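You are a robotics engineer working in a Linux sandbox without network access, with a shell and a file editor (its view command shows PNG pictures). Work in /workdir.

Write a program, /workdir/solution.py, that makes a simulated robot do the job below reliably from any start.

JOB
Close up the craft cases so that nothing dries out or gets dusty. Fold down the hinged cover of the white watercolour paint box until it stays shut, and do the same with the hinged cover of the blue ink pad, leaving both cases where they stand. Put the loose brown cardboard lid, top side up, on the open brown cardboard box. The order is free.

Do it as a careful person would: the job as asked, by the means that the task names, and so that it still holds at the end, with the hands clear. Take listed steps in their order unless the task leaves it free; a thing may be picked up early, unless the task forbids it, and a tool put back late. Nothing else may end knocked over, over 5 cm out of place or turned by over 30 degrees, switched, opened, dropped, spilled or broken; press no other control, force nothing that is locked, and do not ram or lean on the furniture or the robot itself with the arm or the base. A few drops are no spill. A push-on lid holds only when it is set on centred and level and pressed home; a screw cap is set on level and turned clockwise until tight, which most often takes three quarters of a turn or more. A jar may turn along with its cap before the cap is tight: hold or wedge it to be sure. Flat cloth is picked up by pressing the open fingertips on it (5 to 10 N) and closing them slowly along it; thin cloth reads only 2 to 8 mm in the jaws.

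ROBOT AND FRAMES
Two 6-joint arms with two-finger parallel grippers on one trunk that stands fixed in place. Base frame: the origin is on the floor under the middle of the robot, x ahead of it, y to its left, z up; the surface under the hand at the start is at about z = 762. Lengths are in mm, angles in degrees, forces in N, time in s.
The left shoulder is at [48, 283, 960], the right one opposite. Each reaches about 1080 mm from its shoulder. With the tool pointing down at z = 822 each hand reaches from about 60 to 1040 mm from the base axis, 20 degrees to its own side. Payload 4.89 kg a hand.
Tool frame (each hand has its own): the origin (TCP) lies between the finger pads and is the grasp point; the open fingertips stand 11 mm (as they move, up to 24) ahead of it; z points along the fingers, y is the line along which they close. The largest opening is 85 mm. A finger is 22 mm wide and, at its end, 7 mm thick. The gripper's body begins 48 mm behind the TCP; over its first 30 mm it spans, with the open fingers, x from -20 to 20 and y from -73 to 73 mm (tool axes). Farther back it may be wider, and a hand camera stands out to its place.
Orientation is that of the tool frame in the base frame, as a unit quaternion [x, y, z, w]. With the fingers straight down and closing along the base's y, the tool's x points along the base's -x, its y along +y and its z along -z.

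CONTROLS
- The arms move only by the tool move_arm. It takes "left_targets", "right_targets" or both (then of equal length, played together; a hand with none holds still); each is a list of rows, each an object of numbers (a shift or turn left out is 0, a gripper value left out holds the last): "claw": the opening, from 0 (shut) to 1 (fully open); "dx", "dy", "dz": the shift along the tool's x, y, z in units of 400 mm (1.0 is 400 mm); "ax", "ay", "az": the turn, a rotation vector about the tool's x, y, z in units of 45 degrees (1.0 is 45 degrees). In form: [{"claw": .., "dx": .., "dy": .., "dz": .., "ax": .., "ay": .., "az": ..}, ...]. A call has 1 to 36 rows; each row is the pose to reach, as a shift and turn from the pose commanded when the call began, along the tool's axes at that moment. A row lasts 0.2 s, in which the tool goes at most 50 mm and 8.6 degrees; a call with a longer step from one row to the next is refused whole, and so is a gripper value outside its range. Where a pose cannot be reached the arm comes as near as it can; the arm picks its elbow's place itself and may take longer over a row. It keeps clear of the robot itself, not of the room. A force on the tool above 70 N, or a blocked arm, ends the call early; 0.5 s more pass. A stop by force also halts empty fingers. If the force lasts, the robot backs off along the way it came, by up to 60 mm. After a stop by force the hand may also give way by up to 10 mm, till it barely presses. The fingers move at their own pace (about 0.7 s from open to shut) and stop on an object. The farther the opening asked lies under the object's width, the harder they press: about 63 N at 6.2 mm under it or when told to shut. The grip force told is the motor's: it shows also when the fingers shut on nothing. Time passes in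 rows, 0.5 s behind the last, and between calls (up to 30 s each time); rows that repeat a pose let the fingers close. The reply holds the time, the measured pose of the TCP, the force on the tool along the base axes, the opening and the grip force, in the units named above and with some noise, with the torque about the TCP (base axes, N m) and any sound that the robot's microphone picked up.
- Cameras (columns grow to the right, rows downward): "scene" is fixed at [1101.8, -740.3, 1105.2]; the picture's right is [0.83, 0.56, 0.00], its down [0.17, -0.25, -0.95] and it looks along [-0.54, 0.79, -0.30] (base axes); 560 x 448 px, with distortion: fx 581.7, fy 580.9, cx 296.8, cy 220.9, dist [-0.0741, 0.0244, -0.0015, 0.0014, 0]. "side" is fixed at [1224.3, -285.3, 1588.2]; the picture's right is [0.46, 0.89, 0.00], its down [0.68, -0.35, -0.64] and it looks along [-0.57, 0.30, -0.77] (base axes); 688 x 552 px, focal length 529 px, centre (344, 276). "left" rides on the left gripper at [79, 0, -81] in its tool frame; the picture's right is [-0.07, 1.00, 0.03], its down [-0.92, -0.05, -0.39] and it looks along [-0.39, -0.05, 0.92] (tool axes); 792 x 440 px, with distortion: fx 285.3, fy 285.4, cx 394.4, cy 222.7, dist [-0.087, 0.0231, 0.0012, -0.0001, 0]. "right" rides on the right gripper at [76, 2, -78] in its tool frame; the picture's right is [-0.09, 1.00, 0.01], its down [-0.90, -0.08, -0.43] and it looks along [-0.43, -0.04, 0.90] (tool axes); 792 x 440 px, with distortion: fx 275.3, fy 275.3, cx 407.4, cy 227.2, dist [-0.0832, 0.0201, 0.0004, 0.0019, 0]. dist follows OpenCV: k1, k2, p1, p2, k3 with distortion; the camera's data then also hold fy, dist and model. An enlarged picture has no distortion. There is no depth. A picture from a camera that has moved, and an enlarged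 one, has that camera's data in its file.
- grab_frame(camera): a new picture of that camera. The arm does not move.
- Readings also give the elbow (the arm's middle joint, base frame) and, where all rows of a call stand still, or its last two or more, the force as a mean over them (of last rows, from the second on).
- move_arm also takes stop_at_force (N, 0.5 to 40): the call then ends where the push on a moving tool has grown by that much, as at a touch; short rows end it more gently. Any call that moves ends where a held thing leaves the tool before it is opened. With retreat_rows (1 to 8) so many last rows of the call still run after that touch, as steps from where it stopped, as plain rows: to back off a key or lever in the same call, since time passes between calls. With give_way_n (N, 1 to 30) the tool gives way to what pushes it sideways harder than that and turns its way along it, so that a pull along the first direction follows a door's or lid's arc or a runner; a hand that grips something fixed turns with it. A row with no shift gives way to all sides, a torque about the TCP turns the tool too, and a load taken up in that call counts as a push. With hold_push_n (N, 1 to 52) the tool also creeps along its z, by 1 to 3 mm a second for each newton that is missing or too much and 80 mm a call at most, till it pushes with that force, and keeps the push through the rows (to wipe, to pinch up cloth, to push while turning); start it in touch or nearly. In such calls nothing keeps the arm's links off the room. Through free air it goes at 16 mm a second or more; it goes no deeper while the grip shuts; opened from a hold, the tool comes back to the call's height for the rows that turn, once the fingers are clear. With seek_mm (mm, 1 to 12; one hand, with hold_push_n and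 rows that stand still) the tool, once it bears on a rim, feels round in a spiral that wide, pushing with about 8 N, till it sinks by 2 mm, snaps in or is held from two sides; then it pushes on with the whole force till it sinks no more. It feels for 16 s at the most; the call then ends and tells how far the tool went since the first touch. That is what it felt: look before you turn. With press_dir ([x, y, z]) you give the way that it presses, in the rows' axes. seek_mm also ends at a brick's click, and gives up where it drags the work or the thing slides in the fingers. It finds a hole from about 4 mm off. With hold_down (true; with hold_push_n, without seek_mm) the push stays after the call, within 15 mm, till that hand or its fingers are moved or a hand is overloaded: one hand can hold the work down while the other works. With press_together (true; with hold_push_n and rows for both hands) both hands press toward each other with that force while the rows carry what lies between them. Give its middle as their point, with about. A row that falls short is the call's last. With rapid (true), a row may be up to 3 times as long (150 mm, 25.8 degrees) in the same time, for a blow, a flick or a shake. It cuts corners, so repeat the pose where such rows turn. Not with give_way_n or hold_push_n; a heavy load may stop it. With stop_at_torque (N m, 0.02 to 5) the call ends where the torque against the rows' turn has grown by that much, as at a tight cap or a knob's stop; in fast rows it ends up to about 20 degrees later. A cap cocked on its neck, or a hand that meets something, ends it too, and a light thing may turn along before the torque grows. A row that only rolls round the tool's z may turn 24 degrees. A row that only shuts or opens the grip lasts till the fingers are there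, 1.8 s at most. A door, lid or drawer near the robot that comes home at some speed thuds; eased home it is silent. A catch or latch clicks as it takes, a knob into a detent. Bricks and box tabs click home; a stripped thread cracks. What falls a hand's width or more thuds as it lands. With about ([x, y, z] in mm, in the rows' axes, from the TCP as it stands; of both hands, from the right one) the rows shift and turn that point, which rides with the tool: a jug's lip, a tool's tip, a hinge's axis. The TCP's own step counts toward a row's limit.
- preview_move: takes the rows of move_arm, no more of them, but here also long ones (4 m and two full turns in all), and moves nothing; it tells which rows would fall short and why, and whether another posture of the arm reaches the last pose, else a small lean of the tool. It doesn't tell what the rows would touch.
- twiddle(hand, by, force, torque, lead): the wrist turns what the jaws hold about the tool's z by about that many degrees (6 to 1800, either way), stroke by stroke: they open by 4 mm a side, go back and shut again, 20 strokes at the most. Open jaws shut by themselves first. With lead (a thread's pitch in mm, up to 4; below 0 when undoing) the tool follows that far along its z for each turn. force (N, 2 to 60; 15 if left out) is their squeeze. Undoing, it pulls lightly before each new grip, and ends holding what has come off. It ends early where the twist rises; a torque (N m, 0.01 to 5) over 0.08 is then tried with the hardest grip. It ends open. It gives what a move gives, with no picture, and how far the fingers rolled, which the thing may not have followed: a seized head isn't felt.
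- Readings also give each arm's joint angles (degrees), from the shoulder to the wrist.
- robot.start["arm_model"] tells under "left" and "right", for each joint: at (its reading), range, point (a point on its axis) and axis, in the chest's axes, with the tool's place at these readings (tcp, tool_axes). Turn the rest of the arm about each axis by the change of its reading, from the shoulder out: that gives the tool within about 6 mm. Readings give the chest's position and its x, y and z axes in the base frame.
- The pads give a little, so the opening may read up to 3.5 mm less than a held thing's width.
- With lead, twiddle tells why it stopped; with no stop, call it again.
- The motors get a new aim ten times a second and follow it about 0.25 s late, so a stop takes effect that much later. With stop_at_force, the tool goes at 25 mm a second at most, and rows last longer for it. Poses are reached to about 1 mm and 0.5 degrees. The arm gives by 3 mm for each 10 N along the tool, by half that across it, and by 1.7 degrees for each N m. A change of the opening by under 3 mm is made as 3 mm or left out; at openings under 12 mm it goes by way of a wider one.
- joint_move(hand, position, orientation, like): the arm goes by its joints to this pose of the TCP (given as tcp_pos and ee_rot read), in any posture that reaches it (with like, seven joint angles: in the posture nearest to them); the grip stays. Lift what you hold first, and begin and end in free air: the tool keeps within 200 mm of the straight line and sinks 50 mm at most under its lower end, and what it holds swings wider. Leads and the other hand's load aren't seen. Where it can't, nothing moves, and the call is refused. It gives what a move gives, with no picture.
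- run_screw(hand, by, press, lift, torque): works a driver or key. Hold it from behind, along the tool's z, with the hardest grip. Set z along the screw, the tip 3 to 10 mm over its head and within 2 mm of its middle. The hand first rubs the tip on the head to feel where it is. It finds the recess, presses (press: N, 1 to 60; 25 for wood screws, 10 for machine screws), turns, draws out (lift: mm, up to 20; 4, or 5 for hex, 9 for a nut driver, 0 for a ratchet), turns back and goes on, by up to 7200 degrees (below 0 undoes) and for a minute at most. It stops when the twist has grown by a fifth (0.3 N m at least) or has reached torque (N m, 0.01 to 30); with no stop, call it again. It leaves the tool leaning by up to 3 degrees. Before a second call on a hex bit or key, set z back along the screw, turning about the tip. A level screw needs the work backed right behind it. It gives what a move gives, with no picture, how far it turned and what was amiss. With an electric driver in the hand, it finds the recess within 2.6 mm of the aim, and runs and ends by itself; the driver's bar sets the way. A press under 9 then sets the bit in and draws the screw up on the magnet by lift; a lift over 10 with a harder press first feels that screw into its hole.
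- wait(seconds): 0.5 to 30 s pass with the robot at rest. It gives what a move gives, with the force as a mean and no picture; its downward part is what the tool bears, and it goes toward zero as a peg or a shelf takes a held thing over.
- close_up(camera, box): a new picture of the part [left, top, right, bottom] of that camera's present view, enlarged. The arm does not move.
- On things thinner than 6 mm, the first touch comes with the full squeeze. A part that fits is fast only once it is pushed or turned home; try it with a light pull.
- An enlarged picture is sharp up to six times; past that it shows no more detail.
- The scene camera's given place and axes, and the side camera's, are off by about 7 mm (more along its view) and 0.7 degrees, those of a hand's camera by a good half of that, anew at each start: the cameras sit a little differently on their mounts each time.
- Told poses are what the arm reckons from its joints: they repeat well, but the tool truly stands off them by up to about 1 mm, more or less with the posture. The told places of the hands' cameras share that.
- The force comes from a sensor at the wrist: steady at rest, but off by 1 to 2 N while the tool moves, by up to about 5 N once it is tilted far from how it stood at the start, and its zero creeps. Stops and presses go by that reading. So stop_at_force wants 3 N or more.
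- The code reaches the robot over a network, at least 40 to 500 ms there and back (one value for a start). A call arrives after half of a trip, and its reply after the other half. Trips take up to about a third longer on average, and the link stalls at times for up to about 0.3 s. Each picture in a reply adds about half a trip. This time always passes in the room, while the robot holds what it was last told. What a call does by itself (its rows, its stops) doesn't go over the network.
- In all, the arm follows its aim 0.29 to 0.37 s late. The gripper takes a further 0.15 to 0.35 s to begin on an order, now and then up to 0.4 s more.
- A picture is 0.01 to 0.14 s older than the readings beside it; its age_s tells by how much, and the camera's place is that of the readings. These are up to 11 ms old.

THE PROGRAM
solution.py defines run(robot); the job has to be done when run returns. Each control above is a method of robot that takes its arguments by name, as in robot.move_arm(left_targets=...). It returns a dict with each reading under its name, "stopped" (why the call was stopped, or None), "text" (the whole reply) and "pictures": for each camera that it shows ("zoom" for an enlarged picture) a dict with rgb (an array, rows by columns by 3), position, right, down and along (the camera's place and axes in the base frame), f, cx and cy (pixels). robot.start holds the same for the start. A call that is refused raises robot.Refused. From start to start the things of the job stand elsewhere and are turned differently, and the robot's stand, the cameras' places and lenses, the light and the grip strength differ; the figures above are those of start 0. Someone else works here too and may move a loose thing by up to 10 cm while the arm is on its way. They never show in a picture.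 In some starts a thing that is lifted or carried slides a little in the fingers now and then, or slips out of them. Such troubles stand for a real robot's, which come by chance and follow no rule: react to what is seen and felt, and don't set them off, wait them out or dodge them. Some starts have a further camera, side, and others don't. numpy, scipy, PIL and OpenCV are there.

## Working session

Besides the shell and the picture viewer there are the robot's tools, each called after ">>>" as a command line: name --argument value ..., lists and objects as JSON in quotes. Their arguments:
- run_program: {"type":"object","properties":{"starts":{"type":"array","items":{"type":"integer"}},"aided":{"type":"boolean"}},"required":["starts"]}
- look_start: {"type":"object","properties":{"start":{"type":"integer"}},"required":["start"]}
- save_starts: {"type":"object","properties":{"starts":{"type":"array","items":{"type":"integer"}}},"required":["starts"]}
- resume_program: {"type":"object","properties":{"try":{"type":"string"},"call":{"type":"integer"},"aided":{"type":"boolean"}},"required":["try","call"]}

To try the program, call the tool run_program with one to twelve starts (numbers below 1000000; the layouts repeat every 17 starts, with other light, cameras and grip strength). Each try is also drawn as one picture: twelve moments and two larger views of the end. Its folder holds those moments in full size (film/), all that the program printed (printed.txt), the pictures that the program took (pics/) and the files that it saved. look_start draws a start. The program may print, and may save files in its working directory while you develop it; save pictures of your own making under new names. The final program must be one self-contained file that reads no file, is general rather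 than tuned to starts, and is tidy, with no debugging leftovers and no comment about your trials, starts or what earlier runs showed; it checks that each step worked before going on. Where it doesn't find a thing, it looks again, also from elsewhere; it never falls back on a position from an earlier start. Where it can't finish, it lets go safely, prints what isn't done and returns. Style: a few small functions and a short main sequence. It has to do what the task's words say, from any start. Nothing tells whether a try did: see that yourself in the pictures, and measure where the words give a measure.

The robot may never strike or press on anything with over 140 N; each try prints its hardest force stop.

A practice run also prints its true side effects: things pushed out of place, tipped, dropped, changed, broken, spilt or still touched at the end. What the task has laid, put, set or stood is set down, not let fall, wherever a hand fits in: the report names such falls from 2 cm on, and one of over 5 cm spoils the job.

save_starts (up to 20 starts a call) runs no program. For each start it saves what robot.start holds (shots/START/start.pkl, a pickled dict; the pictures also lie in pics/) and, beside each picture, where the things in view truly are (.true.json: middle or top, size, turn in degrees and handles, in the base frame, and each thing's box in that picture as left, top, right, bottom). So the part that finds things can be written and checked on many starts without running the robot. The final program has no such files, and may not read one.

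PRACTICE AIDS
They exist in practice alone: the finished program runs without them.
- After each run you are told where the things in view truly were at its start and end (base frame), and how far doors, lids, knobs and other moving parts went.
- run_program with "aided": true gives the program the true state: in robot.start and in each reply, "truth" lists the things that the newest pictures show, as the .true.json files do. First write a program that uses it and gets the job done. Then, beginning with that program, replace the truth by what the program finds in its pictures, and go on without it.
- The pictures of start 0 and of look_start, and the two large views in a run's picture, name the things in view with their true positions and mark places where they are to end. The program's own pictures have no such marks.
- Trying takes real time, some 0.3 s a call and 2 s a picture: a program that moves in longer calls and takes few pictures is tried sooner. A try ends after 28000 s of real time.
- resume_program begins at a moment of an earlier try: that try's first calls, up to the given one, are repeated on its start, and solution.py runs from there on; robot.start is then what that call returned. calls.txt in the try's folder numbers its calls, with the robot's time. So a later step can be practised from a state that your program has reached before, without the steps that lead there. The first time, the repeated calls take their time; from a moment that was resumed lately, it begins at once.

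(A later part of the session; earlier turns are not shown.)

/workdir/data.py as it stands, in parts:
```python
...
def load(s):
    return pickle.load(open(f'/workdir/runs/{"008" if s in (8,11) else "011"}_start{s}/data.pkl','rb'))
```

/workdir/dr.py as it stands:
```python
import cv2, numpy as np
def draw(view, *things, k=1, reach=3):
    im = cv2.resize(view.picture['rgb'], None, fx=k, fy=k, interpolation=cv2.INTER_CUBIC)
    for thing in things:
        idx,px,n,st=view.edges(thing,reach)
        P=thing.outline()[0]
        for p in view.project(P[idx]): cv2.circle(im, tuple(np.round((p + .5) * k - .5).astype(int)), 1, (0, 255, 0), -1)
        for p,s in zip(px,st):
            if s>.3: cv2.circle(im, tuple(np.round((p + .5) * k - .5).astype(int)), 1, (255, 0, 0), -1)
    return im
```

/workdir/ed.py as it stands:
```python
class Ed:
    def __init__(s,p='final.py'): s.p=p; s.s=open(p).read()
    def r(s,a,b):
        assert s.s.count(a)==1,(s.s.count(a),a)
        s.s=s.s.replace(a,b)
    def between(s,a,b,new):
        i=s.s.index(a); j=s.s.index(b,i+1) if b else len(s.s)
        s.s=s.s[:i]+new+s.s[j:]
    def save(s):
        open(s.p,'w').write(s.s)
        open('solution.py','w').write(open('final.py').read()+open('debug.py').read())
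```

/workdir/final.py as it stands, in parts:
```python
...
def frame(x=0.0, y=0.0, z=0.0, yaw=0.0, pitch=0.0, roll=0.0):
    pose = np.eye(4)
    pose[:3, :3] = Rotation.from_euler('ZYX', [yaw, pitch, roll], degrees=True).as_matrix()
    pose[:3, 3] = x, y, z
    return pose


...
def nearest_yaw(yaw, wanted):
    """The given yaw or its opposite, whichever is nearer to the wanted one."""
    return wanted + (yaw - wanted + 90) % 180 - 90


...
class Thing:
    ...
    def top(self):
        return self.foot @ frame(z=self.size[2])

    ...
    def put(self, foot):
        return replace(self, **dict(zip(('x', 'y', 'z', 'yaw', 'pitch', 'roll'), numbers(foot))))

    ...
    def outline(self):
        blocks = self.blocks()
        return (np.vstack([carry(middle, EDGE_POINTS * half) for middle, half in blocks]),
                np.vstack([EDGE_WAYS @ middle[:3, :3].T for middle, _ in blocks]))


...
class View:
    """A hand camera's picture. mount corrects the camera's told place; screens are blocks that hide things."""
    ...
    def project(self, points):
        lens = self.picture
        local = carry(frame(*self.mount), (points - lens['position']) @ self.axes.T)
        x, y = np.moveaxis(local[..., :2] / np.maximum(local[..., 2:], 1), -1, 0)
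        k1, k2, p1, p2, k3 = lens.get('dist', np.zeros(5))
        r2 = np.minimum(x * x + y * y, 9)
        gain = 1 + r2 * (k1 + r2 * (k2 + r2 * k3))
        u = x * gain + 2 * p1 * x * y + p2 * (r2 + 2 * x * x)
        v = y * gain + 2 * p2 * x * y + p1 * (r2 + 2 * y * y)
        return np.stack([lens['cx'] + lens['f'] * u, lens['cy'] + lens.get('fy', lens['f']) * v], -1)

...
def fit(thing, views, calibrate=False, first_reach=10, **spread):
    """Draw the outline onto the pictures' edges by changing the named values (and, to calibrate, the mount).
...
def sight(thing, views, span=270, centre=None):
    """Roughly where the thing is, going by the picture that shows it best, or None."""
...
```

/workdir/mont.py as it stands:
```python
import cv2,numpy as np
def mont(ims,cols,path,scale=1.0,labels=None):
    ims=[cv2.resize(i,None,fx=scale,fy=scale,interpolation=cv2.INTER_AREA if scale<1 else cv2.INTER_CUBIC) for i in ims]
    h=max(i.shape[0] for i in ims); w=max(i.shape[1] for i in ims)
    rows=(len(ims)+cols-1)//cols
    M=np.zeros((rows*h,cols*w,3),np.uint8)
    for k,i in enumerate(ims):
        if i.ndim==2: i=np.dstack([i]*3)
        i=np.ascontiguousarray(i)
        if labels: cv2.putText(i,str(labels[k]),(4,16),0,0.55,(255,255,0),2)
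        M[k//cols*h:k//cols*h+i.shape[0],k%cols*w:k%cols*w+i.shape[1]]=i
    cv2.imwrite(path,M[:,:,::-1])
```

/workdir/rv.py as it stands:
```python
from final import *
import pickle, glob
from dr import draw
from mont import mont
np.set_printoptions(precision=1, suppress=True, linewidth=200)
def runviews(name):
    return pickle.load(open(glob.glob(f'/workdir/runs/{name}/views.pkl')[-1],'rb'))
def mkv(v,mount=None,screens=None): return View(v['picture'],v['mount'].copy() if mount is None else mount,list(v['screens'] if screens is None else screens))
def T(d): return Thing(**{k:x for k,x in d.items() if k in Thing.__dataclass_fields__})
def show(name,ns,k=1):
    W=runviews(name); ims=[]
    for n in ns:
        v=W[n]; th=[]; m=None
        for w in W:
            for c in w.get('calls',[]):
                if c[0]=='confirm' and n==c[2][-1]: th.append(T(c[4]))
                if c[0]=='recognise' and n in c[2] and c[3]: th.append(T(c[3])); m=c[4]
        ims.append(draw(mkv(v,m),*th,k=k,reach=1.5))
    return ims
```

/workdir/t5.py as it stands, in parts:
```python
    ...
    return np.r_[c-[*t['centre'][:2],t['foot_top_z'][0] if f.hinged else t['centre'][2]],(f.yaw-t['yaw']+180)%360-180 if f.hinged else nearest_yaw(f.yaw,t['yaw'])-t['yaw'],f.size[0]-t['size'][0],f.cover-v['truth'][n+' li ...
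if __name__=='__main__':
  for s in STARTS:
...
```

```bash
cd /workdir && echo S1; grep -E "(REC|SIGHT) cardb" runs/022_start1/log.txt | head -6| cut -c1-170; echo S2; grep -E "(REC|SIGHT) cardb|CONF.*ard " runs/022_start2/log.txt | head -42| cut -c1-150; echo S4; grep -E "REC (ink|paint)" runs/022_start4/log.txt | cut -c1-140; awk '/REC ink pad \[8/{f=1} f{print; n++} n>13{exit}' runs/022_start4/log.txt | cut -c1-170; echo S8; grep -E "(REC|SIGHT) paint" runs/022_start8/log.txt | head -5| cut -c1-170
```

```text
S1
SIGHT cardboard lid [0, 1, 2, 3] ard lid (509.4,419.9,762.0) yaw 5.0 pr 0.0,0.0 sc 1.000 cov 0.0 2.2
SIGHT cardboard box [0, 1, 2, 3] ard box (715.4,379.9,762.0) yaw 55.0 pr 0.0,0.0 sc 1.000 cov 0.0 2.2
SIGHT cardboard lid [26] ard lid (515.4,425.9,762.0) yaw 90.0 pr 0.0,0.0 sc 1.000 cov 0.0 0.3
REC cardboard lid [26, 27, 28] None [ 3.   4.1  2.5 -0.   0.3  0.1] 0.1
SIGHT cardboard lid [29] ard lid (511.4,437.9,762.0) yaw 90.0 pr 0.0,0.0 sc 1.000 cov 0.0 0.3
REC cardboard lid [29, 30, 31] None [ 3.   4.1  2.5 -0.   0.3  0.1] 0.1
S2
SIGHT cardboard lid [0, 1, 2, 3] ard lid (707.8,307.8,762.0) yaw -85.0 pr 0.0,0.0 sc 1.000 cov 0.0 2.1
SIGHT cardboard box [0, 1, 2, 3] ard box (647.0,-18.8,762.0) yaw 0.0 pr 0.0,0.0 sc 1.000 cov 0.0 2.1
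SIGHT cardboard lid [26] ard lid (705.8,305.8,762.0) yaw -85.0 pr 0.0,0.0 sc 1.000 cov 0.0 0.3
REC cardboard lid [26, 27, 28] ('ard lid (703.6,306.3,768.3) yaw -84.9 pr 0.0,0.3 sc 1.011 cov 0.0', [0.86, 0.86, 0.88]) [-1.6  1.7 -4.7 -0.  -0.2 -0.
SIGHT cardboard box [29] ard box (649.0,-18.8,762.0) yaw 0.0 pr 0.0,0.0 sc 1.000 cov 0.0 0.3
REC cardboard box [29, 30, 31] ('ard box (646.7,-20.2,766.6) yaw 2.7 pr 0.0,0.0 sc 1.023 cov 0.0', [0.86, 0.58, 0.86]) [-1.6  1.7 -4.7 -0.  -0.2 -0. ]
CONF 32 ard lid (703.6,306.2,768.6) yaw -84.9 pr 0.0,0.3 sc 1.013 cov 0.0 ([0.86], [80]) d [ 0.1 -0.   0.3  0.1  0.  -0. ]
CONF 33 ard lid (703.7,306.9,770.1) yaw -84.9 pr 0.0,0.3 sc 1.004 cov 0.0 ([0.85, 0.84], [80, 80]) d [-0.7  0.1  1.4 -0.  -0.   0. ]
CONF 34 ard lid (703.6,307.2,770.6) yaw -84.9 pr 0.0,0.3 sc 1.001 cov 0.0 ([0.85, 0.83, 0.8], [80, 80, 80]) d [-0.3 -0.1  0.4 -0.  -0.   0. ]
CONF 35 ard lid (683.1,-18.3,811.5) yaw 3.0 pr 0.1,0.2 sc 1.000 cov 0.0 ([0.74], [90]) d [ 0.  0.  0. -0.  0. -0.]
CONF 35 ard box (647.2,-19.9,770.1) yaw 2.7 pr 0.0,0.0 sc 1.000 cov 0.0 ([0.92], [32]) d [0.6 0.3 3.5 0.  0.  0. ]
SIGHT cardboard lid [36] ard lid (652.4,-20.1,781.6) yaw 5.0 pr 0.0,0.0 sc 1.011 cov 0.0 0.3
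REC cardboard lid [36, 37, 38] ('ard lid (649.4,-22.0,793.5) yaw 2.2 pr -2.6,-2.6 sc 0.970 cov 0.0', [0.77, 0.75, 0.53]) [ -3.3   2.4 -10.7  -0.   -0.
CONF 39 ard lid (647.6,-23.8,791.7) yaw 2.0 pr -2.6,-2.6 sc 0.959 cov 0.0 ([0.6], [80]) d [-1.9 -1.6 -2.  -0.1  0.  -0. ]
CONF 40 ard lid (649.3,-24.0,788.7) yaw 2.2 pr -2.6,-2.6 sc 0.967 cov 0.0 ([0.68, 0.46], [80, 80]) d [ 1.5 -0.1 -2.9  0.1 -0.   0. ]
CONF 41 ard lid (651.9,-24.3,784.1) yaw 2.4 pr -2.6,-2.6 sc 0.992 cov 0.0 ([0.69, 0.56, 0.47], [80, 80, 80]) d [ 2.4 -0.2 -4.3  0.2 -0.   0. ]
CONF 42 ard lid (686.0,-20.2,810.8) yaw 3.0 pr 2.6,2.5 sc 1.007 cov 0.0 ([0.68], [97]) d [-0.1 -0.3  0.1  0.1  0.1  0.9]
CONF 42 ard box (641.7,-22.1,766.2) yaw 5.0 pr 0.0,0.0 sc 1.007 cov 0.0 ([0.49], [37]) d [-5.1 -1.6 -0.5  2.3  0.   0. ]
SIGHT cardboard lid [43] ard lid (637.0,-21.0,781.6) yaw 5.0 pr 0.0,0.0 sc 0.970 cov 0.0 0.2
REC cardboard lid [43, 44, 45] ('ard lid (638.6,-22.5,796.2) yaw 3.1 pr -8.7,0.6 sc 1.048 cov 0.0', [0.73, 0.89, 0.79]) [-5.   0.7  7.8 -0.  -0.2  0.1
CONF 46 ard lid (638.2,-23.5,797.1) yaw 3.3 pr -8.7,0.6 sc 1.055 cov 0.0 ([0.8], [80]) d [-0.2 -1.   1.1  0.2  0.   0. ]
CONF 47 ard lid (637.3,-23.8,798.6) yaw 3.2 pr -8.7,0.6 sc 1.053 cov 0.0 ([0.69, 0.81], [80, 80]) d [-0.7 -0.2  1.5 -0.1 -0.  -0. ]
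CONF 48 ard lid (636.7,-23.8,799.2) yaw 3.3 pr -8.7,0.6 sc 1.052 cov 0.0 ([0.62, 0.76, 0.79], [80, 80, 55]) d [-0.6  0.   0.7  0.1  0.   0. ]
SIGHT cardboard lid [49] ard lid (638.1,-23.0,781.6) yaw 5.0 pr 0.0,0.0 sc 1.048 cov 0.0 0.3
REC cardboard lid [49, 50, 51] ('ard lid (640.9,-20.5,784.6) yaw 2.8 pr -18.7,0.2 sc 1.124 cov 0.0', [0.59, 0.6, 0.63]) [-2.9  0.7  6.5 -0.1 -0.3  0.1
CONF 52 ard lid (636.1,-26.4,787.8) yaw 4.9 pr -18.7,0.2 sc 1.149 cov 0.0 ([0.52], [80]) d [-3.9 -5.8  5.   1.9 -0.   0.7]
CONF 53 ard lid (634.3,-25.4,788.6) yaw 5.5 pr -18.7,0.2 sc 1.155 cov 0.0 ([0.29, 0.53], [80, 73]) d [-1.3  1.   1.5  0.6  0.   0.2]
SIGHT cardboard lid [54] ard lid (637.3,-22.4,781.6) yaw 5.0 pr 0.0,0.0 sc 1.124 cov 0.0 0.3
REC cardboard lid [54, 55, 56] None [-2.9  0.7  6.5 -0.1 -0.3  0.1] 0.1
SIGHT cardboard lid [57] ard lid (641.3,-20.4,781.6) yaw 5.0 pr 0.0,0.0 sc 1.124 cov 0.0 0.3
REC cardboard lid [57, 58, 59] None [-2.9  0.7  6.5 -0.1 -0.3  0.1] 0.1
SIGHT cardboard lid [] None 0.0
SIGHT cardboard lid [60, 61, 62, 63] ard lid (638.0,-13.5,762.0) yaw 5.0 pr 0.0,0.0 sc 1.124 cov 0.0 1.9
SIGHT cardboard lid [64] ard lid (638.0,-23.5,762.0) yaw 5.0 pr 0.0,0.0 sc 1.124 cov 0.0 0.2
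REC cardboard lid [64, 65, 66] None [-2.9  0.7  6.5 -0.1 -0.3  0.1] 0.1
SIGHT cardboard lid [67] ard lid (642.0,-21.5,762.0) yaw 5.0 pr 0.0,0.0 sc 1.124 cov 0.0 0.2
REC cardboard lid [67, 68, 69] None [-2.9  0.7  6.5 -0.1 -0.3  0.1] 0.1
SIGHT cardboard lid [] None 0.0
SIGHT cardboard lid [70, 71, 72, 73] ard lid (638.1,-14.8,762.0) yaw 5.0 pr 0.0,0.0 sc 1.124 cov 0.0 1.9
SIGHT cardboard lid [74] ard lid (638.1,-22.8,762.0) yaw 5.0 pr 0.0,0.0 sc 1.124 cov 0.0 0.3
REC cardboard lid [74, 75, 76] None [-2.9  0.7  6.5 -0.1 -0.3  0.1] 0.1
SIGHT cardboard lid [77] ard lid (642.1,-20.8,762.0) yaw 5.0 pr 0.0,0.0 sc 1.124 cov 0.0 0.3
S4
REC ink pad [4, 5, 6] ('ink pad (762.5,-333.8,773.5) yaw -91.5 pr 0.0,0.0 sc 0.972 cov 94.1', [0.62, 0.47, 0.48]) [ 5.  -1.8  9.9  0.   0.1 
REC ink pad [8, 9, 10] ('ink pad (768.5,-331.6,759.2) yaw -272.4 pr 0.0,0.0 sc 1.001 cov -3.7', [0.86, 0.82, 0.85]) [ 3.8 -1.8 -2.5  0.1  0.
REC ink pad [12, 13, 14] ('ink pad (766.3,-331.6,758.4) yaw -272.5 pr 0.0,0.0 sc 1.007 cov -3.3', [0.83, 0.82, 0.85]) [ 4.3 -2.  -1.2  0.1  
REC paint box [15, 16, 17] ('int box (770.2,-83.3,757.5) yaw -91.2 pr 0.0,0.0 sc 1.058 cov 101.6', [0.71, 0.71, 0.72]) [ 4.1 -2.1 -1.1 -0.  
REC paint box [19, 20, 21] ('int box (772.9,-83.5,760.0) yaw -270.8 pr 0.0,0.0 sc 1.060 cov -3.6', [0.85, 0.78, 0.83]) [ 4.1 -2.5 -1.6  0.2 
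REC paint box [23, 24, 25] ('int box (770.9,-83.6,759.5) yaw -270.7 pr 0.0,0.0 sc 1.062 cov -3.8', [0.85, 0.8, 0.85]) [ 4.3 -2.6 -2.   0.2  
REC ink pad [8, 9, 10] ('ink pad (768.5,-331.6,759.2) yaw -272.4 pr 0.0,0.0 sc 1.001 cov -3.7', [0.86, 0.82, 0.85]) [ 3.8 -1.8 -2.5  0.1  0.2  0.1] 2.2
   mv r 85.3 [ 798.6 -332.6  818.    -2.2    0.1   -0. ] err [ 0.2  0.2 -0.1] F [0.1 0.4 0. ] o 70.0 69.8 0.1   
CONF 11 ink pad (768.8,-331.9,759.2) yaw -272.3 pr 0.0,0.0 sc 1.001 cov -3.7 ([0.74], [108]) d [-0.3 -0.3  0.   0.1  0.   0. ]
   mv r 88.7 [ 798.2 -333.2  789.4   -2.1    0.1   -0. ] err [-0.1 -0.2 -0.2] F [-0.1  0.6  0.7] o None 69.8 0.1   
   mv r 90.4 [ 798.8 -333.   788.4   -2.1    0.1   -0. ] err [ 0.5 -0.   3.5] F [-0.9  0.1  7.6] o None 70.9 1.7   
   mv r 93.4 [ 799.3 -332.7  788.6   -2.3   -0.2    0. ] err [ 1.2  0.3 10.6] F [-2.8 -0.6 23.1] o None 68.8 10.2   
   mv r 96.3 [ 799.4 -332.7  787.2   -2.2   -0.2    0.1] err [ 1.9  0.4 14.1] F [-0.5  0.5 27. ] o None 72.0 11.6   
   mv r 98.9 [ 799.8 -332.5  785.3   -2.3   -0.5    0. ] err [ 2.4  0.6 18.9] F [-3.9  0.8 37.3] o None 76.0 19.3   
   mv r 101.3 [ 800.  -332.7  784.8   -2.2   -0.3    0.1] err [ 3.4  0.2 23.3] F [-2.1 -0.4 43.9] o None 76.7 24.2   
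   mv r 102.9 [ 800.1 -332.8  783.8   -2.2   -0.3    0.2] err [ 3.9  0.2 26.5] F [-3.9  0.3 51. ] o None 78.5 29.6   
   mv r 104.4 [ 800.1 -332.6  778.7   -2.2   -0.7    0.1] err [ 4.6  0.4 24.7] F [ 1.2  0.2 47.3] o None 87.8 28.4   
   mv r 106.4 [ 795.9 -332.8  804.1   -2.3   -0.1    0.2] err [0.4 0.  0.1] F [ 0.2  0.1 -0.1] o None 70.6 0.0 ): the held thing left the tool; the comma  
   mv r 108.1 [ 795.1 -332.9  951.9   -2.3   -0.1    0.2] err [-0.4 -0.1 -0.1] F [ 0.3 -0.5 -0.2] o None 69.8 0.1   
   mv r 111.6 [ 752.7 -393.3 1005.1  -80.8   14.8    8. ] err [-0.3  0.   0.2] F [-0.6  1.7  0.1] o 85.0 85.3 0.1   
S8
SIGHT paint box [0, 1, 2, 3] int box (823.1,327.0,762.0) yaw -155.0 pr 0.0,0.0 sc 1.000 cov 0.0 2.1
SIGHT paint box [15] int box (837.1,339.0,762.0) yaw -155.0 pr 0.0,0.0 sc 1.000 cov 0.0 0.3
REC paint box [15, 16, 17] None [0. 0. 0. 0. 0. 0.] 2.2
SIGHT paint box [18] int box (839.1,345.0,762.0) yaw -155.0 pr 0.0,0.0 sc 1.000 cov 0.0 0.3
REC paint box [18, 19, 20] None [0. 0. 0. 0. 0. 0.] 2.1
```

```bash
cd /workdir && ls runs/022_start4; python -c "
from rv import *
a=show('022_start4',[4,5,6])+show('022_start2',[36,37,38])+show('022_start2',[54,55,56])+show('022_start1',[3,26])+show('022_start8',[2])
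mont(a,3,'v/a.png',0.75)"; grep SIGHT runs/022_start4/log.txt | head -2
```

```text
calls.txt
film
film.png
log.txt
pics
printed.txt
solution.py
views.pkl
SIGHT ink pad [0, 1, 2, 3] ink pad (757.8,-328.4,762.0) yaw -90.0 pr 0.0,0.0 sc 1.000 cov 0.0 1.9
SIGHT ink pad [4] ink pad (769.8,-330.4,762.0) yaw -90.0 pr 0.0,0.0 sc 1.000 cov 0.0 0.3
```

View /workdir/v/a.png

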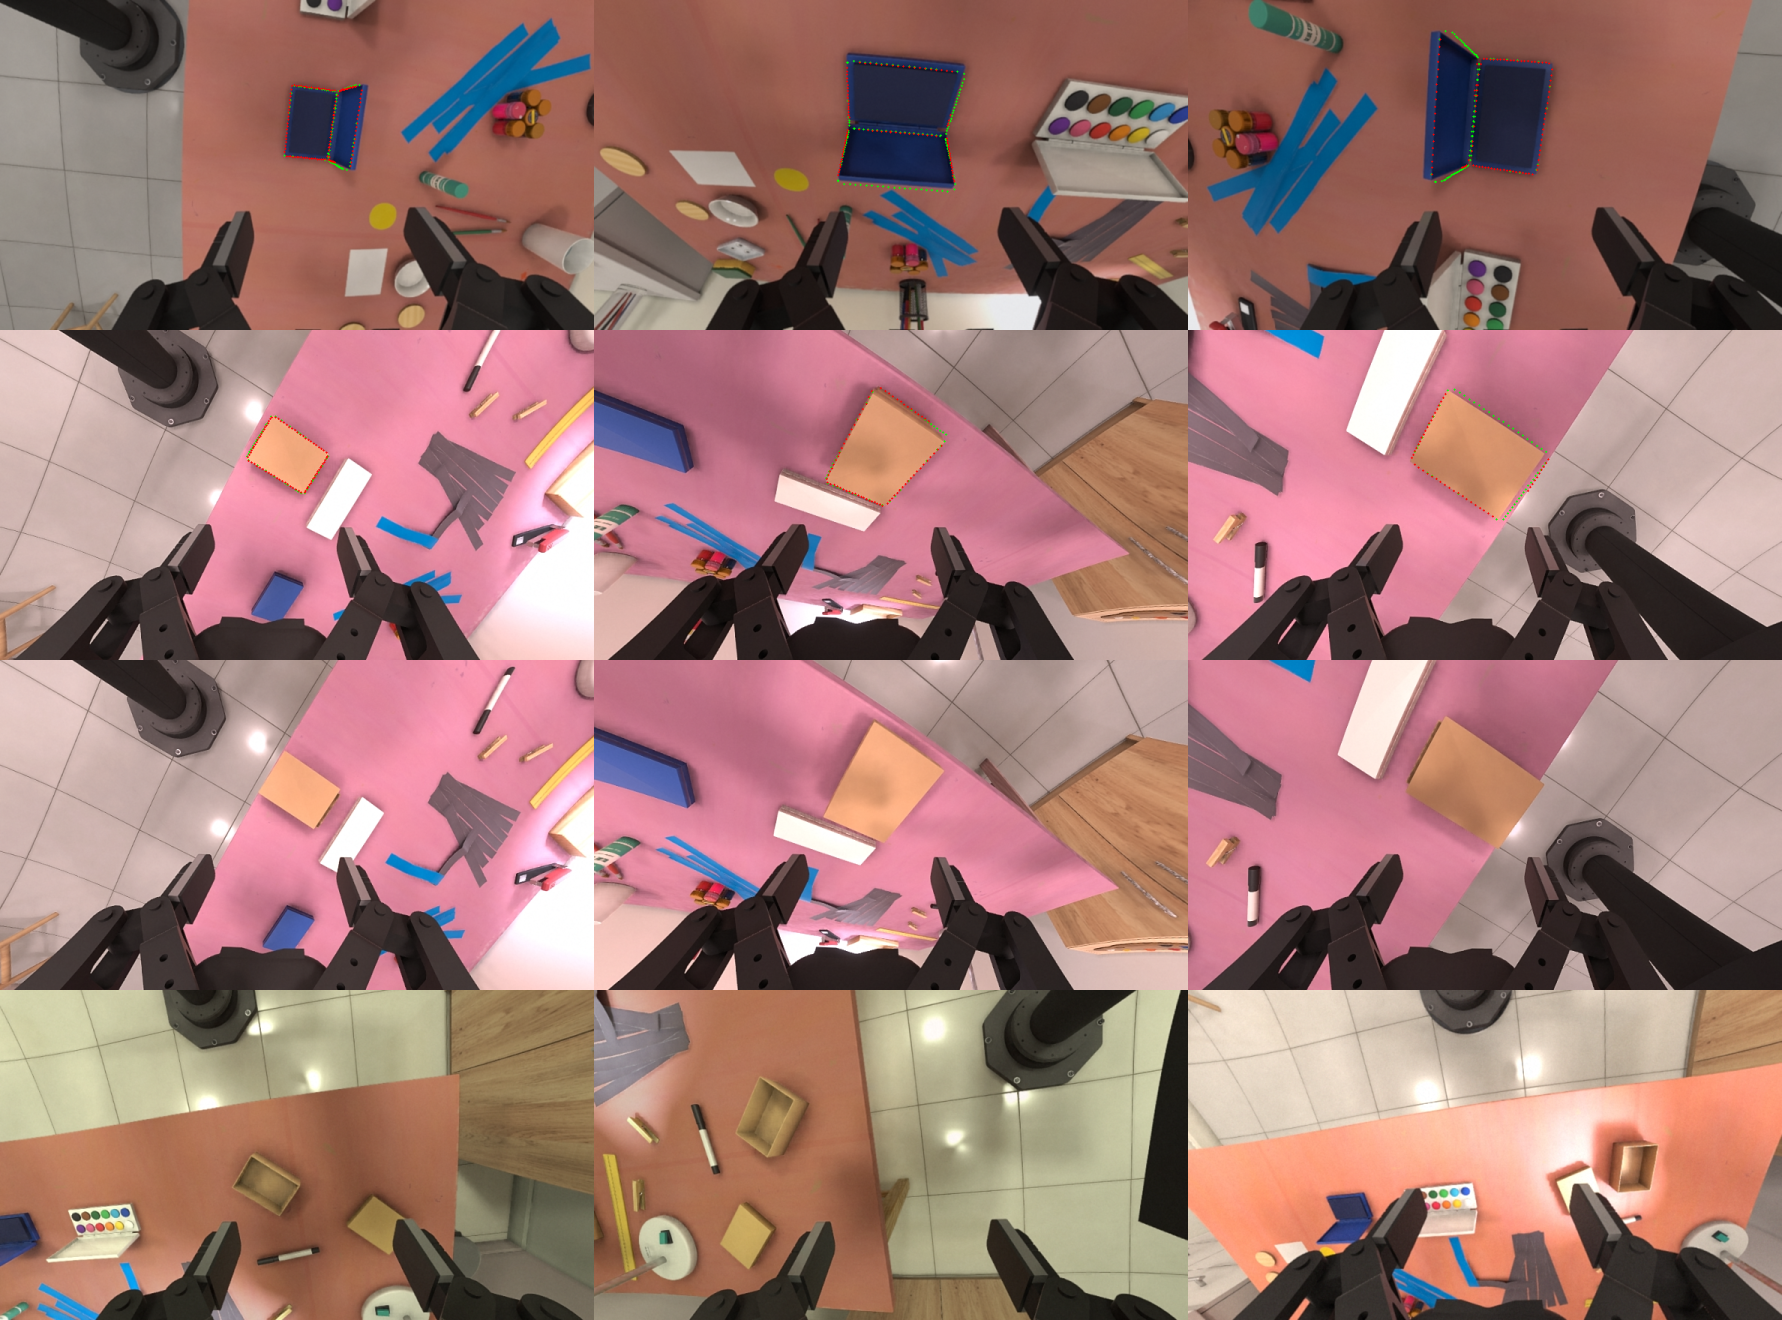

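```bash
cd /workdir && cat > mkbench.py <<'EOF'
# pseudo-truth for recorded three-view sets by heavy multi-start
from rv import *
import sys, os
from multiprocessing import Pool
cv2.setNumThreads(1)
def job(a):
    name,c,vs=a
    place=T(c[1]); m=np.zeros(6); V=[mkv(v,m) for v in vs]; best=(-1e9,)
    if place.hinged: place.yaw=nearest_yaw(place.yaw,-90)
    cov=0 if not place.hinged else 100 if c[3]['cover']>50 else 2
    ray=place.top[:3,3]-V[0].picture['position']; ray/=ray[2]
    for dz in range(-16,25,4):
        g=replace(place,cover=cov,scale=1).put(frame(*dz*ray)@place.foot)
        g,_=fit(g,V,True,x=15,y=15,z=20,yaw=5,scale=.04)
        f,s=fit(g,V,True,x=5,y=5,z=5,yaw=3,scale=.04,**({'cover':10} if place.hinged else {} if place.hollow else {'pitch':8,'roll':8}))
        ev=np.sum(np.concatenate(s)-.45)
        if ev>best[0]: best=ev,f,m.copy(),[round(float(x.mean()),2) for x in s]
    return dict(name=name,ns=c[2],views=vs,place=dict(vars(place)),true=dict(vars(best[1])),mount=best[2],sup=best[3])
if __name__=='__main__':
    J=[]
    for name in sys.argv[2:]:
        W=runviews(name)
        for w in W:
            for c in w.get('calls',[]):
                if c[0]=='recognise' and c[3]: J.append((name,c,[{k:x for k,x in W[n].items() if k!='calls'} for n in c[2]]))
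    B=Pool(2).map(job,J)
    pickle.dump(B,open(sys.argv[1],'wb'))
    for b in B:
        t=T(b['true']); print(b['name'][4:],b['ns'][0],t.name[-7:],np.array([t.x,t.y,t.z,t.pitch,t.roll,t.scale*100,t.cover]),b['mount'][:3],b['sup'])
EOF
export OMP_NUM_THREADS=1 OPENBLAS_NUM_THREADS=1; time python mkbench.py bench.pkl 022_start{1,2,3,4,5,6,7,8} | tr -s ' '
```

```text
start1 4 ink pad [ 824.5 -252.2 770. 0. 0. 99.4 101.3] [ 1.6 -3.1 -4.2] [0.74, 0.78, 0.75]
start1 8 ink pad [ 828.1 -251.7 768.7 0. 0. 101.2 0.8] [ 1.1 -3.2 -2.6] [0.83, 0.73, 0.89]
start1 12 ink pad [ 828.4 -252.8 767. 0. 0. 101.9 -1.3] [ 1.7 -3.6 -2.5] [0.82, 0.75, 0.89]
start1 15 int box [801.8 -3. 769.5 0. 0. 99.3 100.7] [3. 4.1 2.5] [0.78, 0.73, 0.73]
start1 19 int box [802.9 -3.1 768.7 0. 0. 100.3 2.7] [ 1. -3.4 -3.1] [0.86, 0.76, 0.9]
start1 23 int box [802.7 -4.9 769.3 0. 0. 100.2 -0.6] [ 1.6 -3.9 -2.9] [0.86, 0.77, 0.88]
start2 4 ink pad [ 806.5 -279.6 760.8 0. 0. 102.4 94.7] [-5.2 3.7 2.9] [0.68, 0.65, 0.53]
start2 8 ink pad [ 805.8 -280.2 765.9 0. 0. 100.6 0.5] [-5.1 0.5 0.8] [0.82, 0.67, 0.82]
start2 12 ink pad [ 806.9 -279.7 763.9 0. 0. 101.4 -5.7] [-5. 1.1 -1.7] [0.85, 0.68, 0.76]
start2 15 int box [781.3 -30.5 770.8 0. 0. 92.9 100.3] [-5.2 -0.1 5. ] [0.73, 0.76, 0.78]
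start2 19 int box [783.6 -28.9 766.9 0. 0. 93.3 -5.1] [-4.2 0.4 -3. ] [0.83, 0.62, 0.68]
start2 23 int box [784.1 -29.5 765.6 0. 0. 93.7 -5.4] [-4.2 0. -1.3] [0.85, 0.67, 0.78]
start2 26 ard lid [703.6 306.3 768.4 -0. 0.3 101.1 0. ] [-1.6 1.6 -4.7] [0.86, 0.86, 0.88]
start2 29 ard box [646.7 -20. 767.9 0. 0. 103.3 0. ] [-1.2 -0.1 -1.1] [0.84, 0.57, 0.9]
start2 36 ard lid [649.6 -21.8 793. -2.9 -2.1 96.7 0. ] [ -3.2 2.6 -11.4] [0.81, 0.75, 0.51]
start2 43 ard lid [638.3 -22.5 796.9 -8.7 0.6 104.1 0. ] [-5.1 0.6 7.1] [0.73, 0.89, 0.79]
start2 49 ard lid [638.8 -23.3 795.9 -8.6 0.4 105. 0. ] [-4.6 0.5 8. ] [0.73, 0.9, 0.79]
start3 4 ink pad [ 773.8 -345.9 761.4 0. 0. 98.6 101.3] [ 0.9 -0.7 6. ] [0.75, 0.8, 0.73]
start3 8 ink pad [ 777.5 -345.9 756.5 0. 0. 100.2 1.1] [ 0.4 -0.3 2.4] [0.84, 0.65, 0.82]
start3 12 ink pad [ 776.9 -346.3 759.8 0. 0. 100.2 -1.4] [ 0.9 -0. 7.2] [0.85, 0.74, 0.87]
start3 15 int box [783.1 -96.1 760.2 0. 0. 104.5 101.2] [ 0.6 -0.7 7. ] [0.71, 0.73, 0.74]
start3 19 int box [785.9 -96.1 760.5 0. 0. 104.1 2.5] [ 0.6 -0.5 6.8] [0.88, 0.73, 0.85]
start3 23 int box [787.8 -95.6 759.7 0. 0. 104.3 -0.6] [ 1. -0.6 6.3] [0.87, 0.76, 0.85]
start3 26 ard lid [804.4 513.7 759. -0.7 0.1 99.5 0. ] [ 3.2 -3.6 1.6] [0.89, 0.86, 0.87]
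start3 29 ard box [633.9 218.6 757.9 0. 0. 100.9 0. ] [ 3.6 -3.4 3.6] [0.77, 0.67, 0.77]
start3 33 ard lid [870.3 500. 757.1 -1. -0.3 100.5 0. ] [ 3. -3.8 1.9] [0.89, 0.86, 0.85]
start3 36 ard box [633.2 218.4 761.7 0. 0. 100.9 0. ] [ 3.6 -3.9 7.7] [0.77, 0.59, 0.83]
start3 43 ard lid [637.1 218.6 785.6 -0.1 -0. 100.2 0. ] [ 3.5 -3.5 2.2] [0.88, 0.84, 0.85]
start4 4 ink pad [ 764.2 -333.1 757.6 0. 0. 99.3 101.3] [ 4.1 -1.4 -0.7] [0.75, 0.78, 0.73]
start4 8 ink pad [ 768.2 -331.7 757.3 0. 0. 100.4 1.8] [ 3.8 -2. 0.2] [0.85, 0.72, 0.86]
start4 12 ink pad [ 766.1 -331.7 757.7 0. 0. 100.6 1.1] [ 4.2 -2.2 0.4] [0.83, 0.67, 0.87]
start4 15 int box [770.2 -83.3 757.6 0. 0. 105.8 101.6] [ 4.1 -2.1 -1. ] [0.71, 0.72, 0.72]
start4 19 int box [772.7 -83.7 757.9 0. 0. 105.9 2.4] [ 3.9 -2.5 -0.2] [0.85, 0.71, 0.85]
start4 23 int box [770.7 -83.8 757.3 0. 0. 106. 2.5] [ 4. -2.6 -0.6] [0.85, 0.74, 0.85]
start4 36 ard lid [802.2 303.5 756. -0. 0.2 100.2 0. ] [1.1 2. 0.1] [0.86, 0.83, 0.85]
start4 39 ard box [780. 130.3 757.1 0. 0. 101.6 0. ] [ 1.1 -0. 4.4] [0.81, 0.61, 0.88]
start4 46 ard lid [782.7 127.5 781.4 -2.4 -0.1 100.2 0. ] [-0.6 0.6 -2.5] [0.85, 0.76, 0.78]
start5 4 ink pad [ 747.8 -325.3 768.5 0. 0. 99.4 101.5] [-0.5 -2.1 -1.2] [0.74, 0.73, 0.73]
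start5 8 ink pad [ 750.2 -325.4 767.9 0. 0. 101.9 1.9] [-0.5 -2.5 2.1] [0.82, 0.7, 0.85]
start5 12 ink pad [ 751.3 -326.1 764.8 0. 0. 102.8 -1.3] [-0.3 -1.8 1.2] [0.82, 0.73, 0.91]
start5 15 int box [742. -75. 765.8 0. 0. 93.9 100.7] [-0.7 -1.8 -1.9] [0.68, 0.62, 0.73]
start5 19 int box [743.6 -75.3 767. 0. 0. 94.5 3.2] [-0.5 -2.4 0.8] [0.86, 0.73, 0.87]
start5 23 int box [743.9 -75.3 766.6 0. 0. 94.5 -0.5] [-0.4 -2.3 0.6] [0.84, 0.76, 0.89]
start5 26 ard lid [630.7 419.1 766.8 0.2 0.1 99.7 0. ] [-0. 0.7 3.3] [0.88, 0.82, 0.88]
start5 29 ard box [739.8 207.4 770. 0. 0. 100.5 0. ] [0.4 0.1 8.2] [0.91, 0.68, 0.86]
start5 36 ard lid [739. 206. 794. -0.1 0.3 99.7 0. ] [0.1 0.7 2.6] [0.89, 0.8, 0.88]
start6 4 ink pad [ 761.4 -239.4 767.9 0. 0. 99.1 101.3] [-0.9 -0.9 -4.4] [0.8, 0.81, 0.74]
start6 8 ink pad [ 764.9 -239.6 764.4 0. 0. 101.9 0.8] [ 0. -0.3 -2.5] [0.83, 0.76, 0.89]
start6 12 ink pad [ 765.8 -239.3 763.6 0. 0. 102.2 -1.6] [ 0.1 -0.1 -2.2] [0.86, 0.77, 0.9]
start6 15 int box [751.4 10.5 767.3 0. 0. 103.3 101.2] [-1.1 -1.1 4.4] [0.71, 0.62, 0.7]
start6 19 int box [752.9 10.6 766.8 0. 0. 103.3 2.3] [-0.9 -1.1 3.8] [0.85, 0.73, 0.87]
start6 23 int box [753.5 10.3 765.8 0. 0. 103.5 -0.4] [-1.3 -1.4 3.5] [0.85, 0.74, 0.86]
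start6 26 ard lid [744.7 449.4 765.9 -0. 0.4 99.8 0. ] [-0.6 -1.1 1.8] [0.75, 0.74, 0.8]
start6 29 ard box [610.4 86.1 767.4 0. 0. 96.4 0. ] [-1.1 0.6 -1.2] [0.68, 0.66, 0.67]
start6 36 ard lid [607.9 83.2 794. -0.2 -0.1 100.2 0. ] [-0.6 -1.3 2.6] [0.78, 0.7, 0.76]
start7 4 ink pad [ 782.3 -197.2 757.8 0. 0. 98.9 101.5] [-0.2 -1.7 -0.2] [0.79, 0.8, 0.79]
start7 8 ink pad [ 785. -196.5 756.5 0. 0. 100.9 1.8] [-0.1 -2.4 2.7] [0.87, 0.79, 0.9]
start7 12 ink pad [ 785.3 -196.4 754.7 0. 0. 101.3 -0.8] [-0.2 -1.6 2.1] [0.84, 0.78, 0.92]
start7 15 int box [752.4 50.8 757.2 0. 0. 101.8 101.2] [2.8 1.3 3.2] [0.68, 0.63, 0.71]
start7 19 int box [754.1 50.6 755.8 0. 0. 102.1 2.8] [ 2.1 -0.4 1.8] [0.85, 0.6, 0.85]
start7 23 int box [754.9 51.1 755.7 0. 0. 102.2 -0.4] [2.7 1.7 2.4] [0.86, 0.72, 0.88]
start7 26 ard lid [585.4 378.2 755.6 0.1 0.3 100. 0. ] [2.6 1.4 2.2] [0.86, 0.81, 0.85]
start7 29 ard box [639.4 82.2 758.3 0. 0. 96.8 0. ] [2.6 1.2 0.3] [0.76, 0.78, 0.68]
start7 36 ard lid [636.9 80. 783.2 0.1 0.3 100.3 0. ] [2.3 2. 2.4] [0.83, 0.77, 0.83]
start8 4 ink pad [ 836.3 -241. 760.8 0. 0. 98.9 101.3] [ 0.5 -2.6 2.4] [0.78, 0.81, 0.75]
start8 8 ink pad [ 839.7 -239.9 758.1 0. 0. 100.7 0.7] [-0.6 -2.2 2.5] [0.86, 0.68, 0.86]
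start8 12 ink pad [ 840.3 -239.8 758.7 0. 0. 100.6 -1.5] [ 0.7 -3.2 3. ] [0.85, 0.69, 0.87]
start8 45 ard lid [814.1 330.5 758.4 0.1 -0.3 100.9 0. ] [-0.6 -0.9 -5.4] [0.89, 0.91, 0.89]
start8 48 ard box [750.1 430.8 756.9 0. 0. 102.8 0. ] [-1. -2.1 -2.6] [0.72, 0.78, 0.86]
start8 52 ard lid [729.7 298.7 758.7 -0.1 -0.6 101.7 0. ] [-0.5 -1.8 -2.8] [0.87, 0.88, 0.89]
start8 55 ard box [749.8 430.6 756.3 0. 0. 103.4 0. ] [-1.1 -1.8 0. ] [0.75, 0.82, 0.84]
start8 62 ard lid [753. 429. 786.2 -0.2 -0.2 101.9 0. ] [-0.7 -1.4 -3.4] [0.79, 0.86, 0.87]
real	1m6.348s
user	2m7.586s
sys	0m1.271s
```

```bash
cd /workdir && python -c "
from rv import *
B=pickle.load(open('bench.pkl','rb'))
ims=[]
for b in B:
    t=T(b['true'])
    if b['name'][-1] in '67' and t.hinged:
        V=mkv(b['views'][1],b['mount']); k=4
        im=draw(V,t,k=k,reach=1.5); c=V.project(t.outline()[0]).mean(0)*k
        im=cv2.getRectSubPix(im,(600,440),(float(c[0])-150,float(c[1])-100))
        ims.append(np.uint8(255*(im/255)**(.6 if t.colour=='blue' else 1.3)))
mont(ims[:9],3,'v/a.png')"
```

```text
(no output)
```

View /workdir/v/a.png

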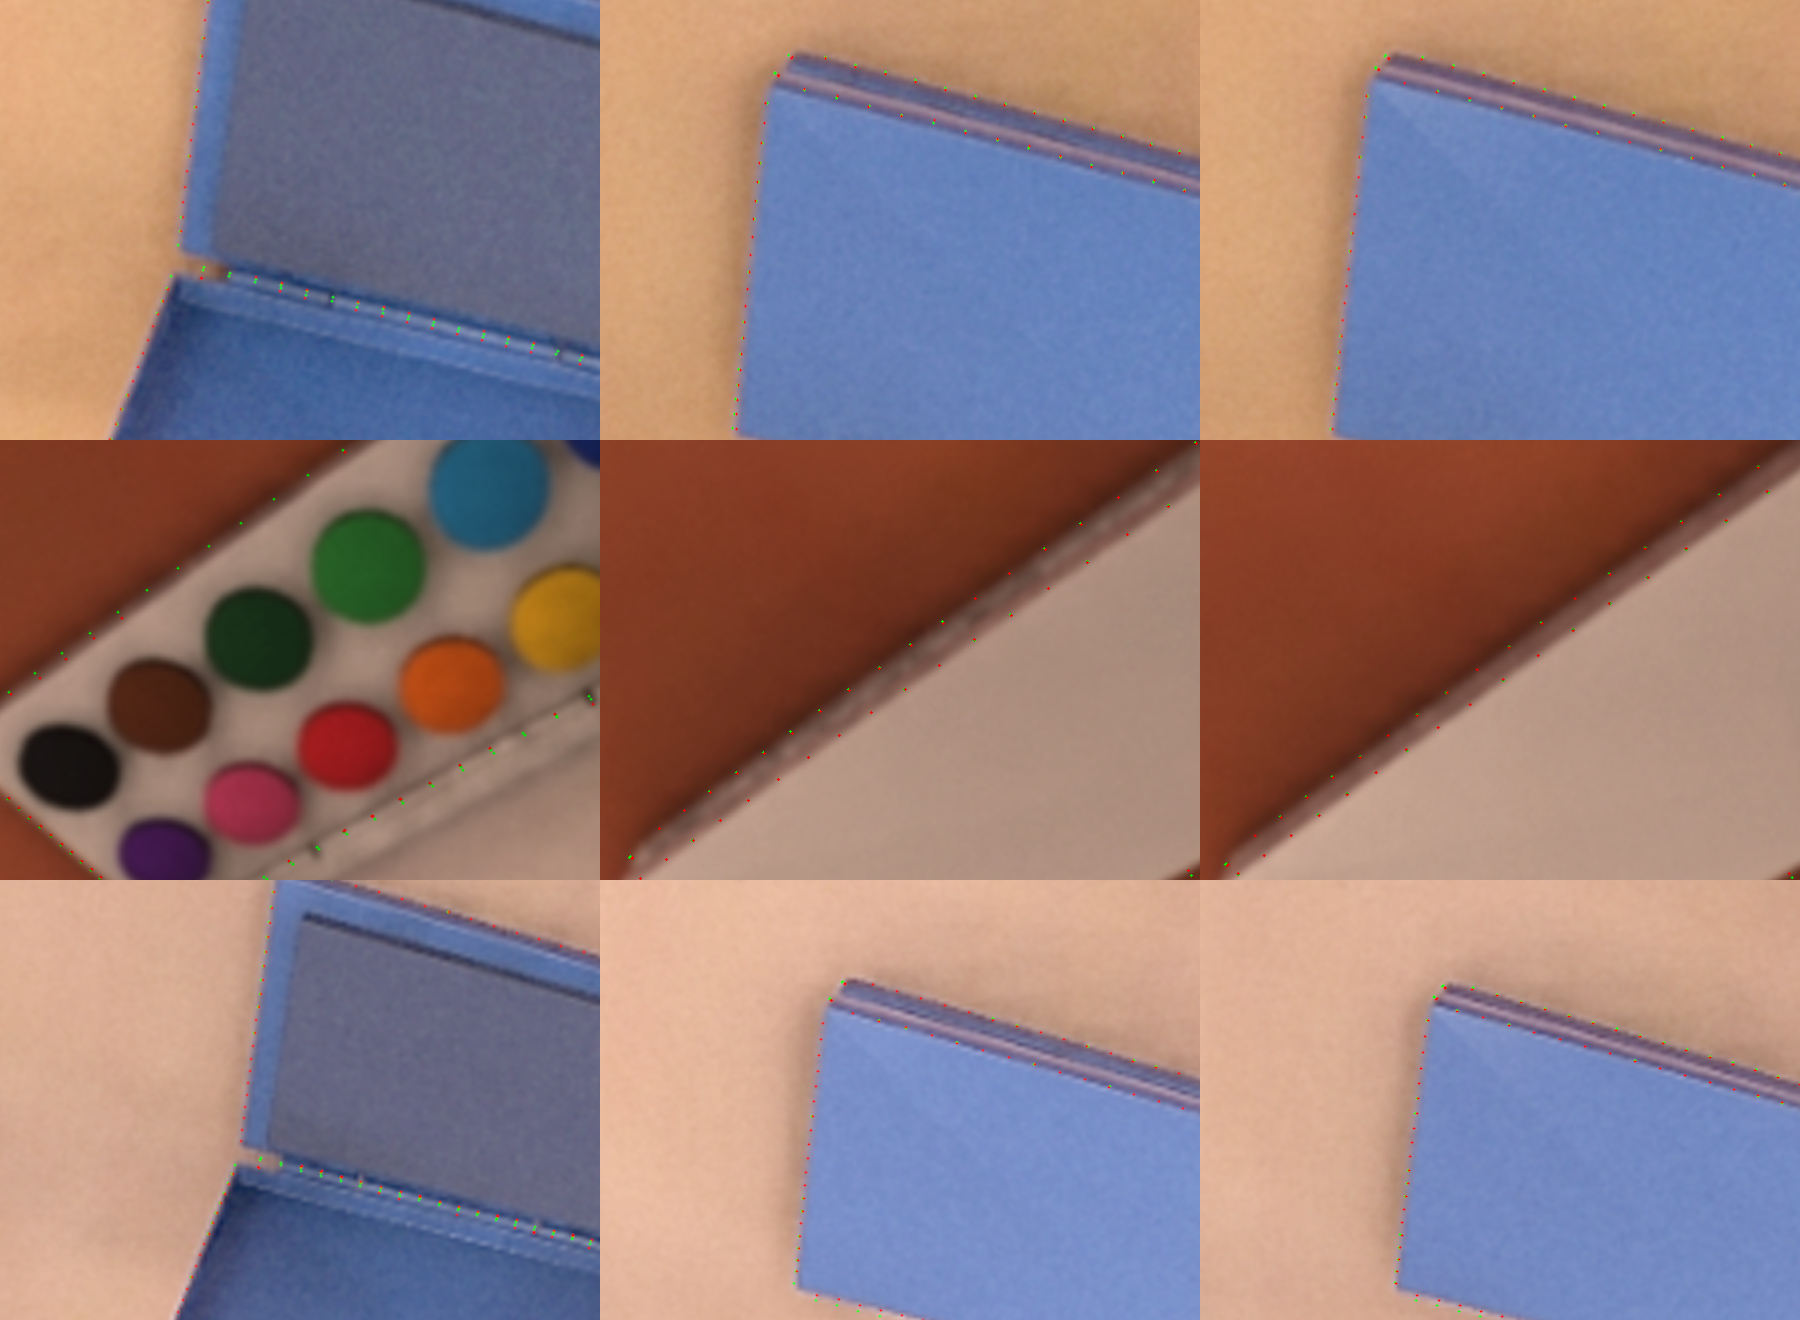

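```bash
cd /workdir && python - <<'EOF'
from ed import Ed
e=Ed()
e.r("        reach = max(2.5, reach * self","        faint = 6 * (reach / 1.5) ** P['pw']\n        reach = max(2.5, reach * self")
e.r("(peaks ** 2 + 6)","(peaks ** 2 + faint)")
e.r("np.geomspace(2 * reach, reach / 2, 6)","np.geomspace(P['w0'] * reach, P['w1'] * reach, 6)")
e.r("TRIES = 8\n","TRIES = 8\nP = dict(pw=0, w0=2, w1=.5)\n")
e.save()
EOF
cat > bench.py <<'EOF'
from rv import *
import final, sys, time
from multiprocessing import Pool
cv2.setNumThreads(1)
B=pickle.load(open('bench.pkl','rb'))
def job(a):
    i,cfgs=a; b=B[i]; t=T(b['true']); res=[]
    for k in range(2):
        rng=np.random.default_rng(i*10+k); m=np.zeros(6)
        dm=rng.normal(0,1,3)*[4,4,5]*(not t.hollow)+b['mount'][:3]*(not t.hollow)
        if t.hollow: m[:]=b['views'][0]['mount']
        V=[]
        for v in b['views']:
            p=dict(v['picture']); p['position']=p['position']-dm@np.array([p['right'],p['down'],p['along']]); V.append(View(p,m,v['screens']))
        g0=sight(replace(t,scale=1,z=t.z+rng.normal(0,6)),V[:1],60,t.top[:3,3])
        if not g0: continue
        row=[]
        for c in cfgs:
            final.P.update(c)
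            g=replace(g0,cover=0 if not t.hinged else 100+rng.uniform(-5,5) if t.cover>50 else 2)
            g,_=fit(g,V,not t.hollow,c['r0'],x=15,y=15,z=c['z'],yaw=5,scale=.04)
            f,s=fit(g,V,not t.hollow,c['r1'],x=5,y=5,z=5,yaw=3,scale=.04,**({'cover':10} if t.hinged else {} if t.hollow else {'pitch':8,'roll':8}))
            row.append(np.concatenate(s).mean())
        res.append(row)
    res=np.array(res).reshape(-1,len(cfgs))
    return ('open' if t.cover>50 else 'shut' if t.hinged else t.name[-3:]), res>max(res.max(initial=0),np.mean(b['sup'])*(not t.hollow))-.04
def go(cfgs):
    R=Pool(2).map(job,[(i,cfgs) for i in range(len(B))])
    for j,c in enumerate(cfgs):
        print(c,{k:round(float(np.concatenate([r[:,j] for n,r in R if n==k]).mean()),2) for k in ('open','shut','lid','box')})
    print(sum(len(r) for n,r in R),2*len(R))
if __name__=='__main__':
    go([dict(pw=pw,w0=w0,w1=w1,r0=r0,r1=r1,z=z) for pw,w0,w1,r0,r1,z in eval(sys.argv[1])])
EOF
export OMP_NUM_THREADS=1 OPENBLAS_NUM_THREADS=1; time python bench.py "[(0,2,.5,10,10,20),(0,2,.5,25,10,20),(1,2,.5,25,10,20),(2,2,.5,25,10,20),(1.5,2,.5,25,6,8),(1.5,2,.5,18,10,8),(1.5,2,.25,25,10,8),(1.5,2,1,25,10,8)]"
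```

```text
{'pw': 0, 'w0': 2, 'w1': 0.5, 'r0': 10, 'r1': 10, 'z': 20} {'open': 0.97, 'shut': 0.58, 'lid': 0.69, 'box': 0.67}
{'pw': 0, 'w0': 2, 'w1': 0.5, 'r0': 25, 'r1': 10, 'z': 20} {'open': 1.0, 'shut': 0.62, 'lid': 0.86, 'box': 0.78}
{'pw': 1, 'w0': 2, 'w1': 0.5, 'r0': 25, 'r1': 10, 'z': 20} {'open': 1.0, 'shut': 0.68, 'lid': 0.86, 'box': 0.89}
{'pw': 2, 'w0': 2, 'w1': 0.5, 'r0': 25, 'r1': 10, 'z': 20} {'open': 1.0, 'shut': 0.65, 'lid': 0.83, 'box': 0.94}
{'pw': 1.5, 'w0': 2, 'w1': 0.5, 'r0': 25, 'r1': 6, 'z': 8} {'open': 0.93, 'shut': 0.6, 'lid': 0.69, 'box': 0.83}
{'pw': 1.5, 'w0': 2, 'w1': 0.5, 'r0': 18, 'r1': 10, 'z': 8} {'open': 1.0, 'shut': 0.7, 'lid': 0.89, 'box': 0.89}
{'pw': 1.5, 'w0': 2, 'w1': 0.25, 'r0': 25, 'r1': 10, 'z': 8} {'open': 1.0, 'shut': 0.7, 'lid': 0.86, 'box': 1.0}
{'pw': 1.5, 'w0': 2, 'w1': 1, 'r0': 25, 'r1': 10, 'z': 8} {'open': 1.0, 'shut': 0.67, 'lid': 0.83, 'box': 0.89}
144 144
real	1m47.532s
user	3m29.380s
sys	0m0.665s
```

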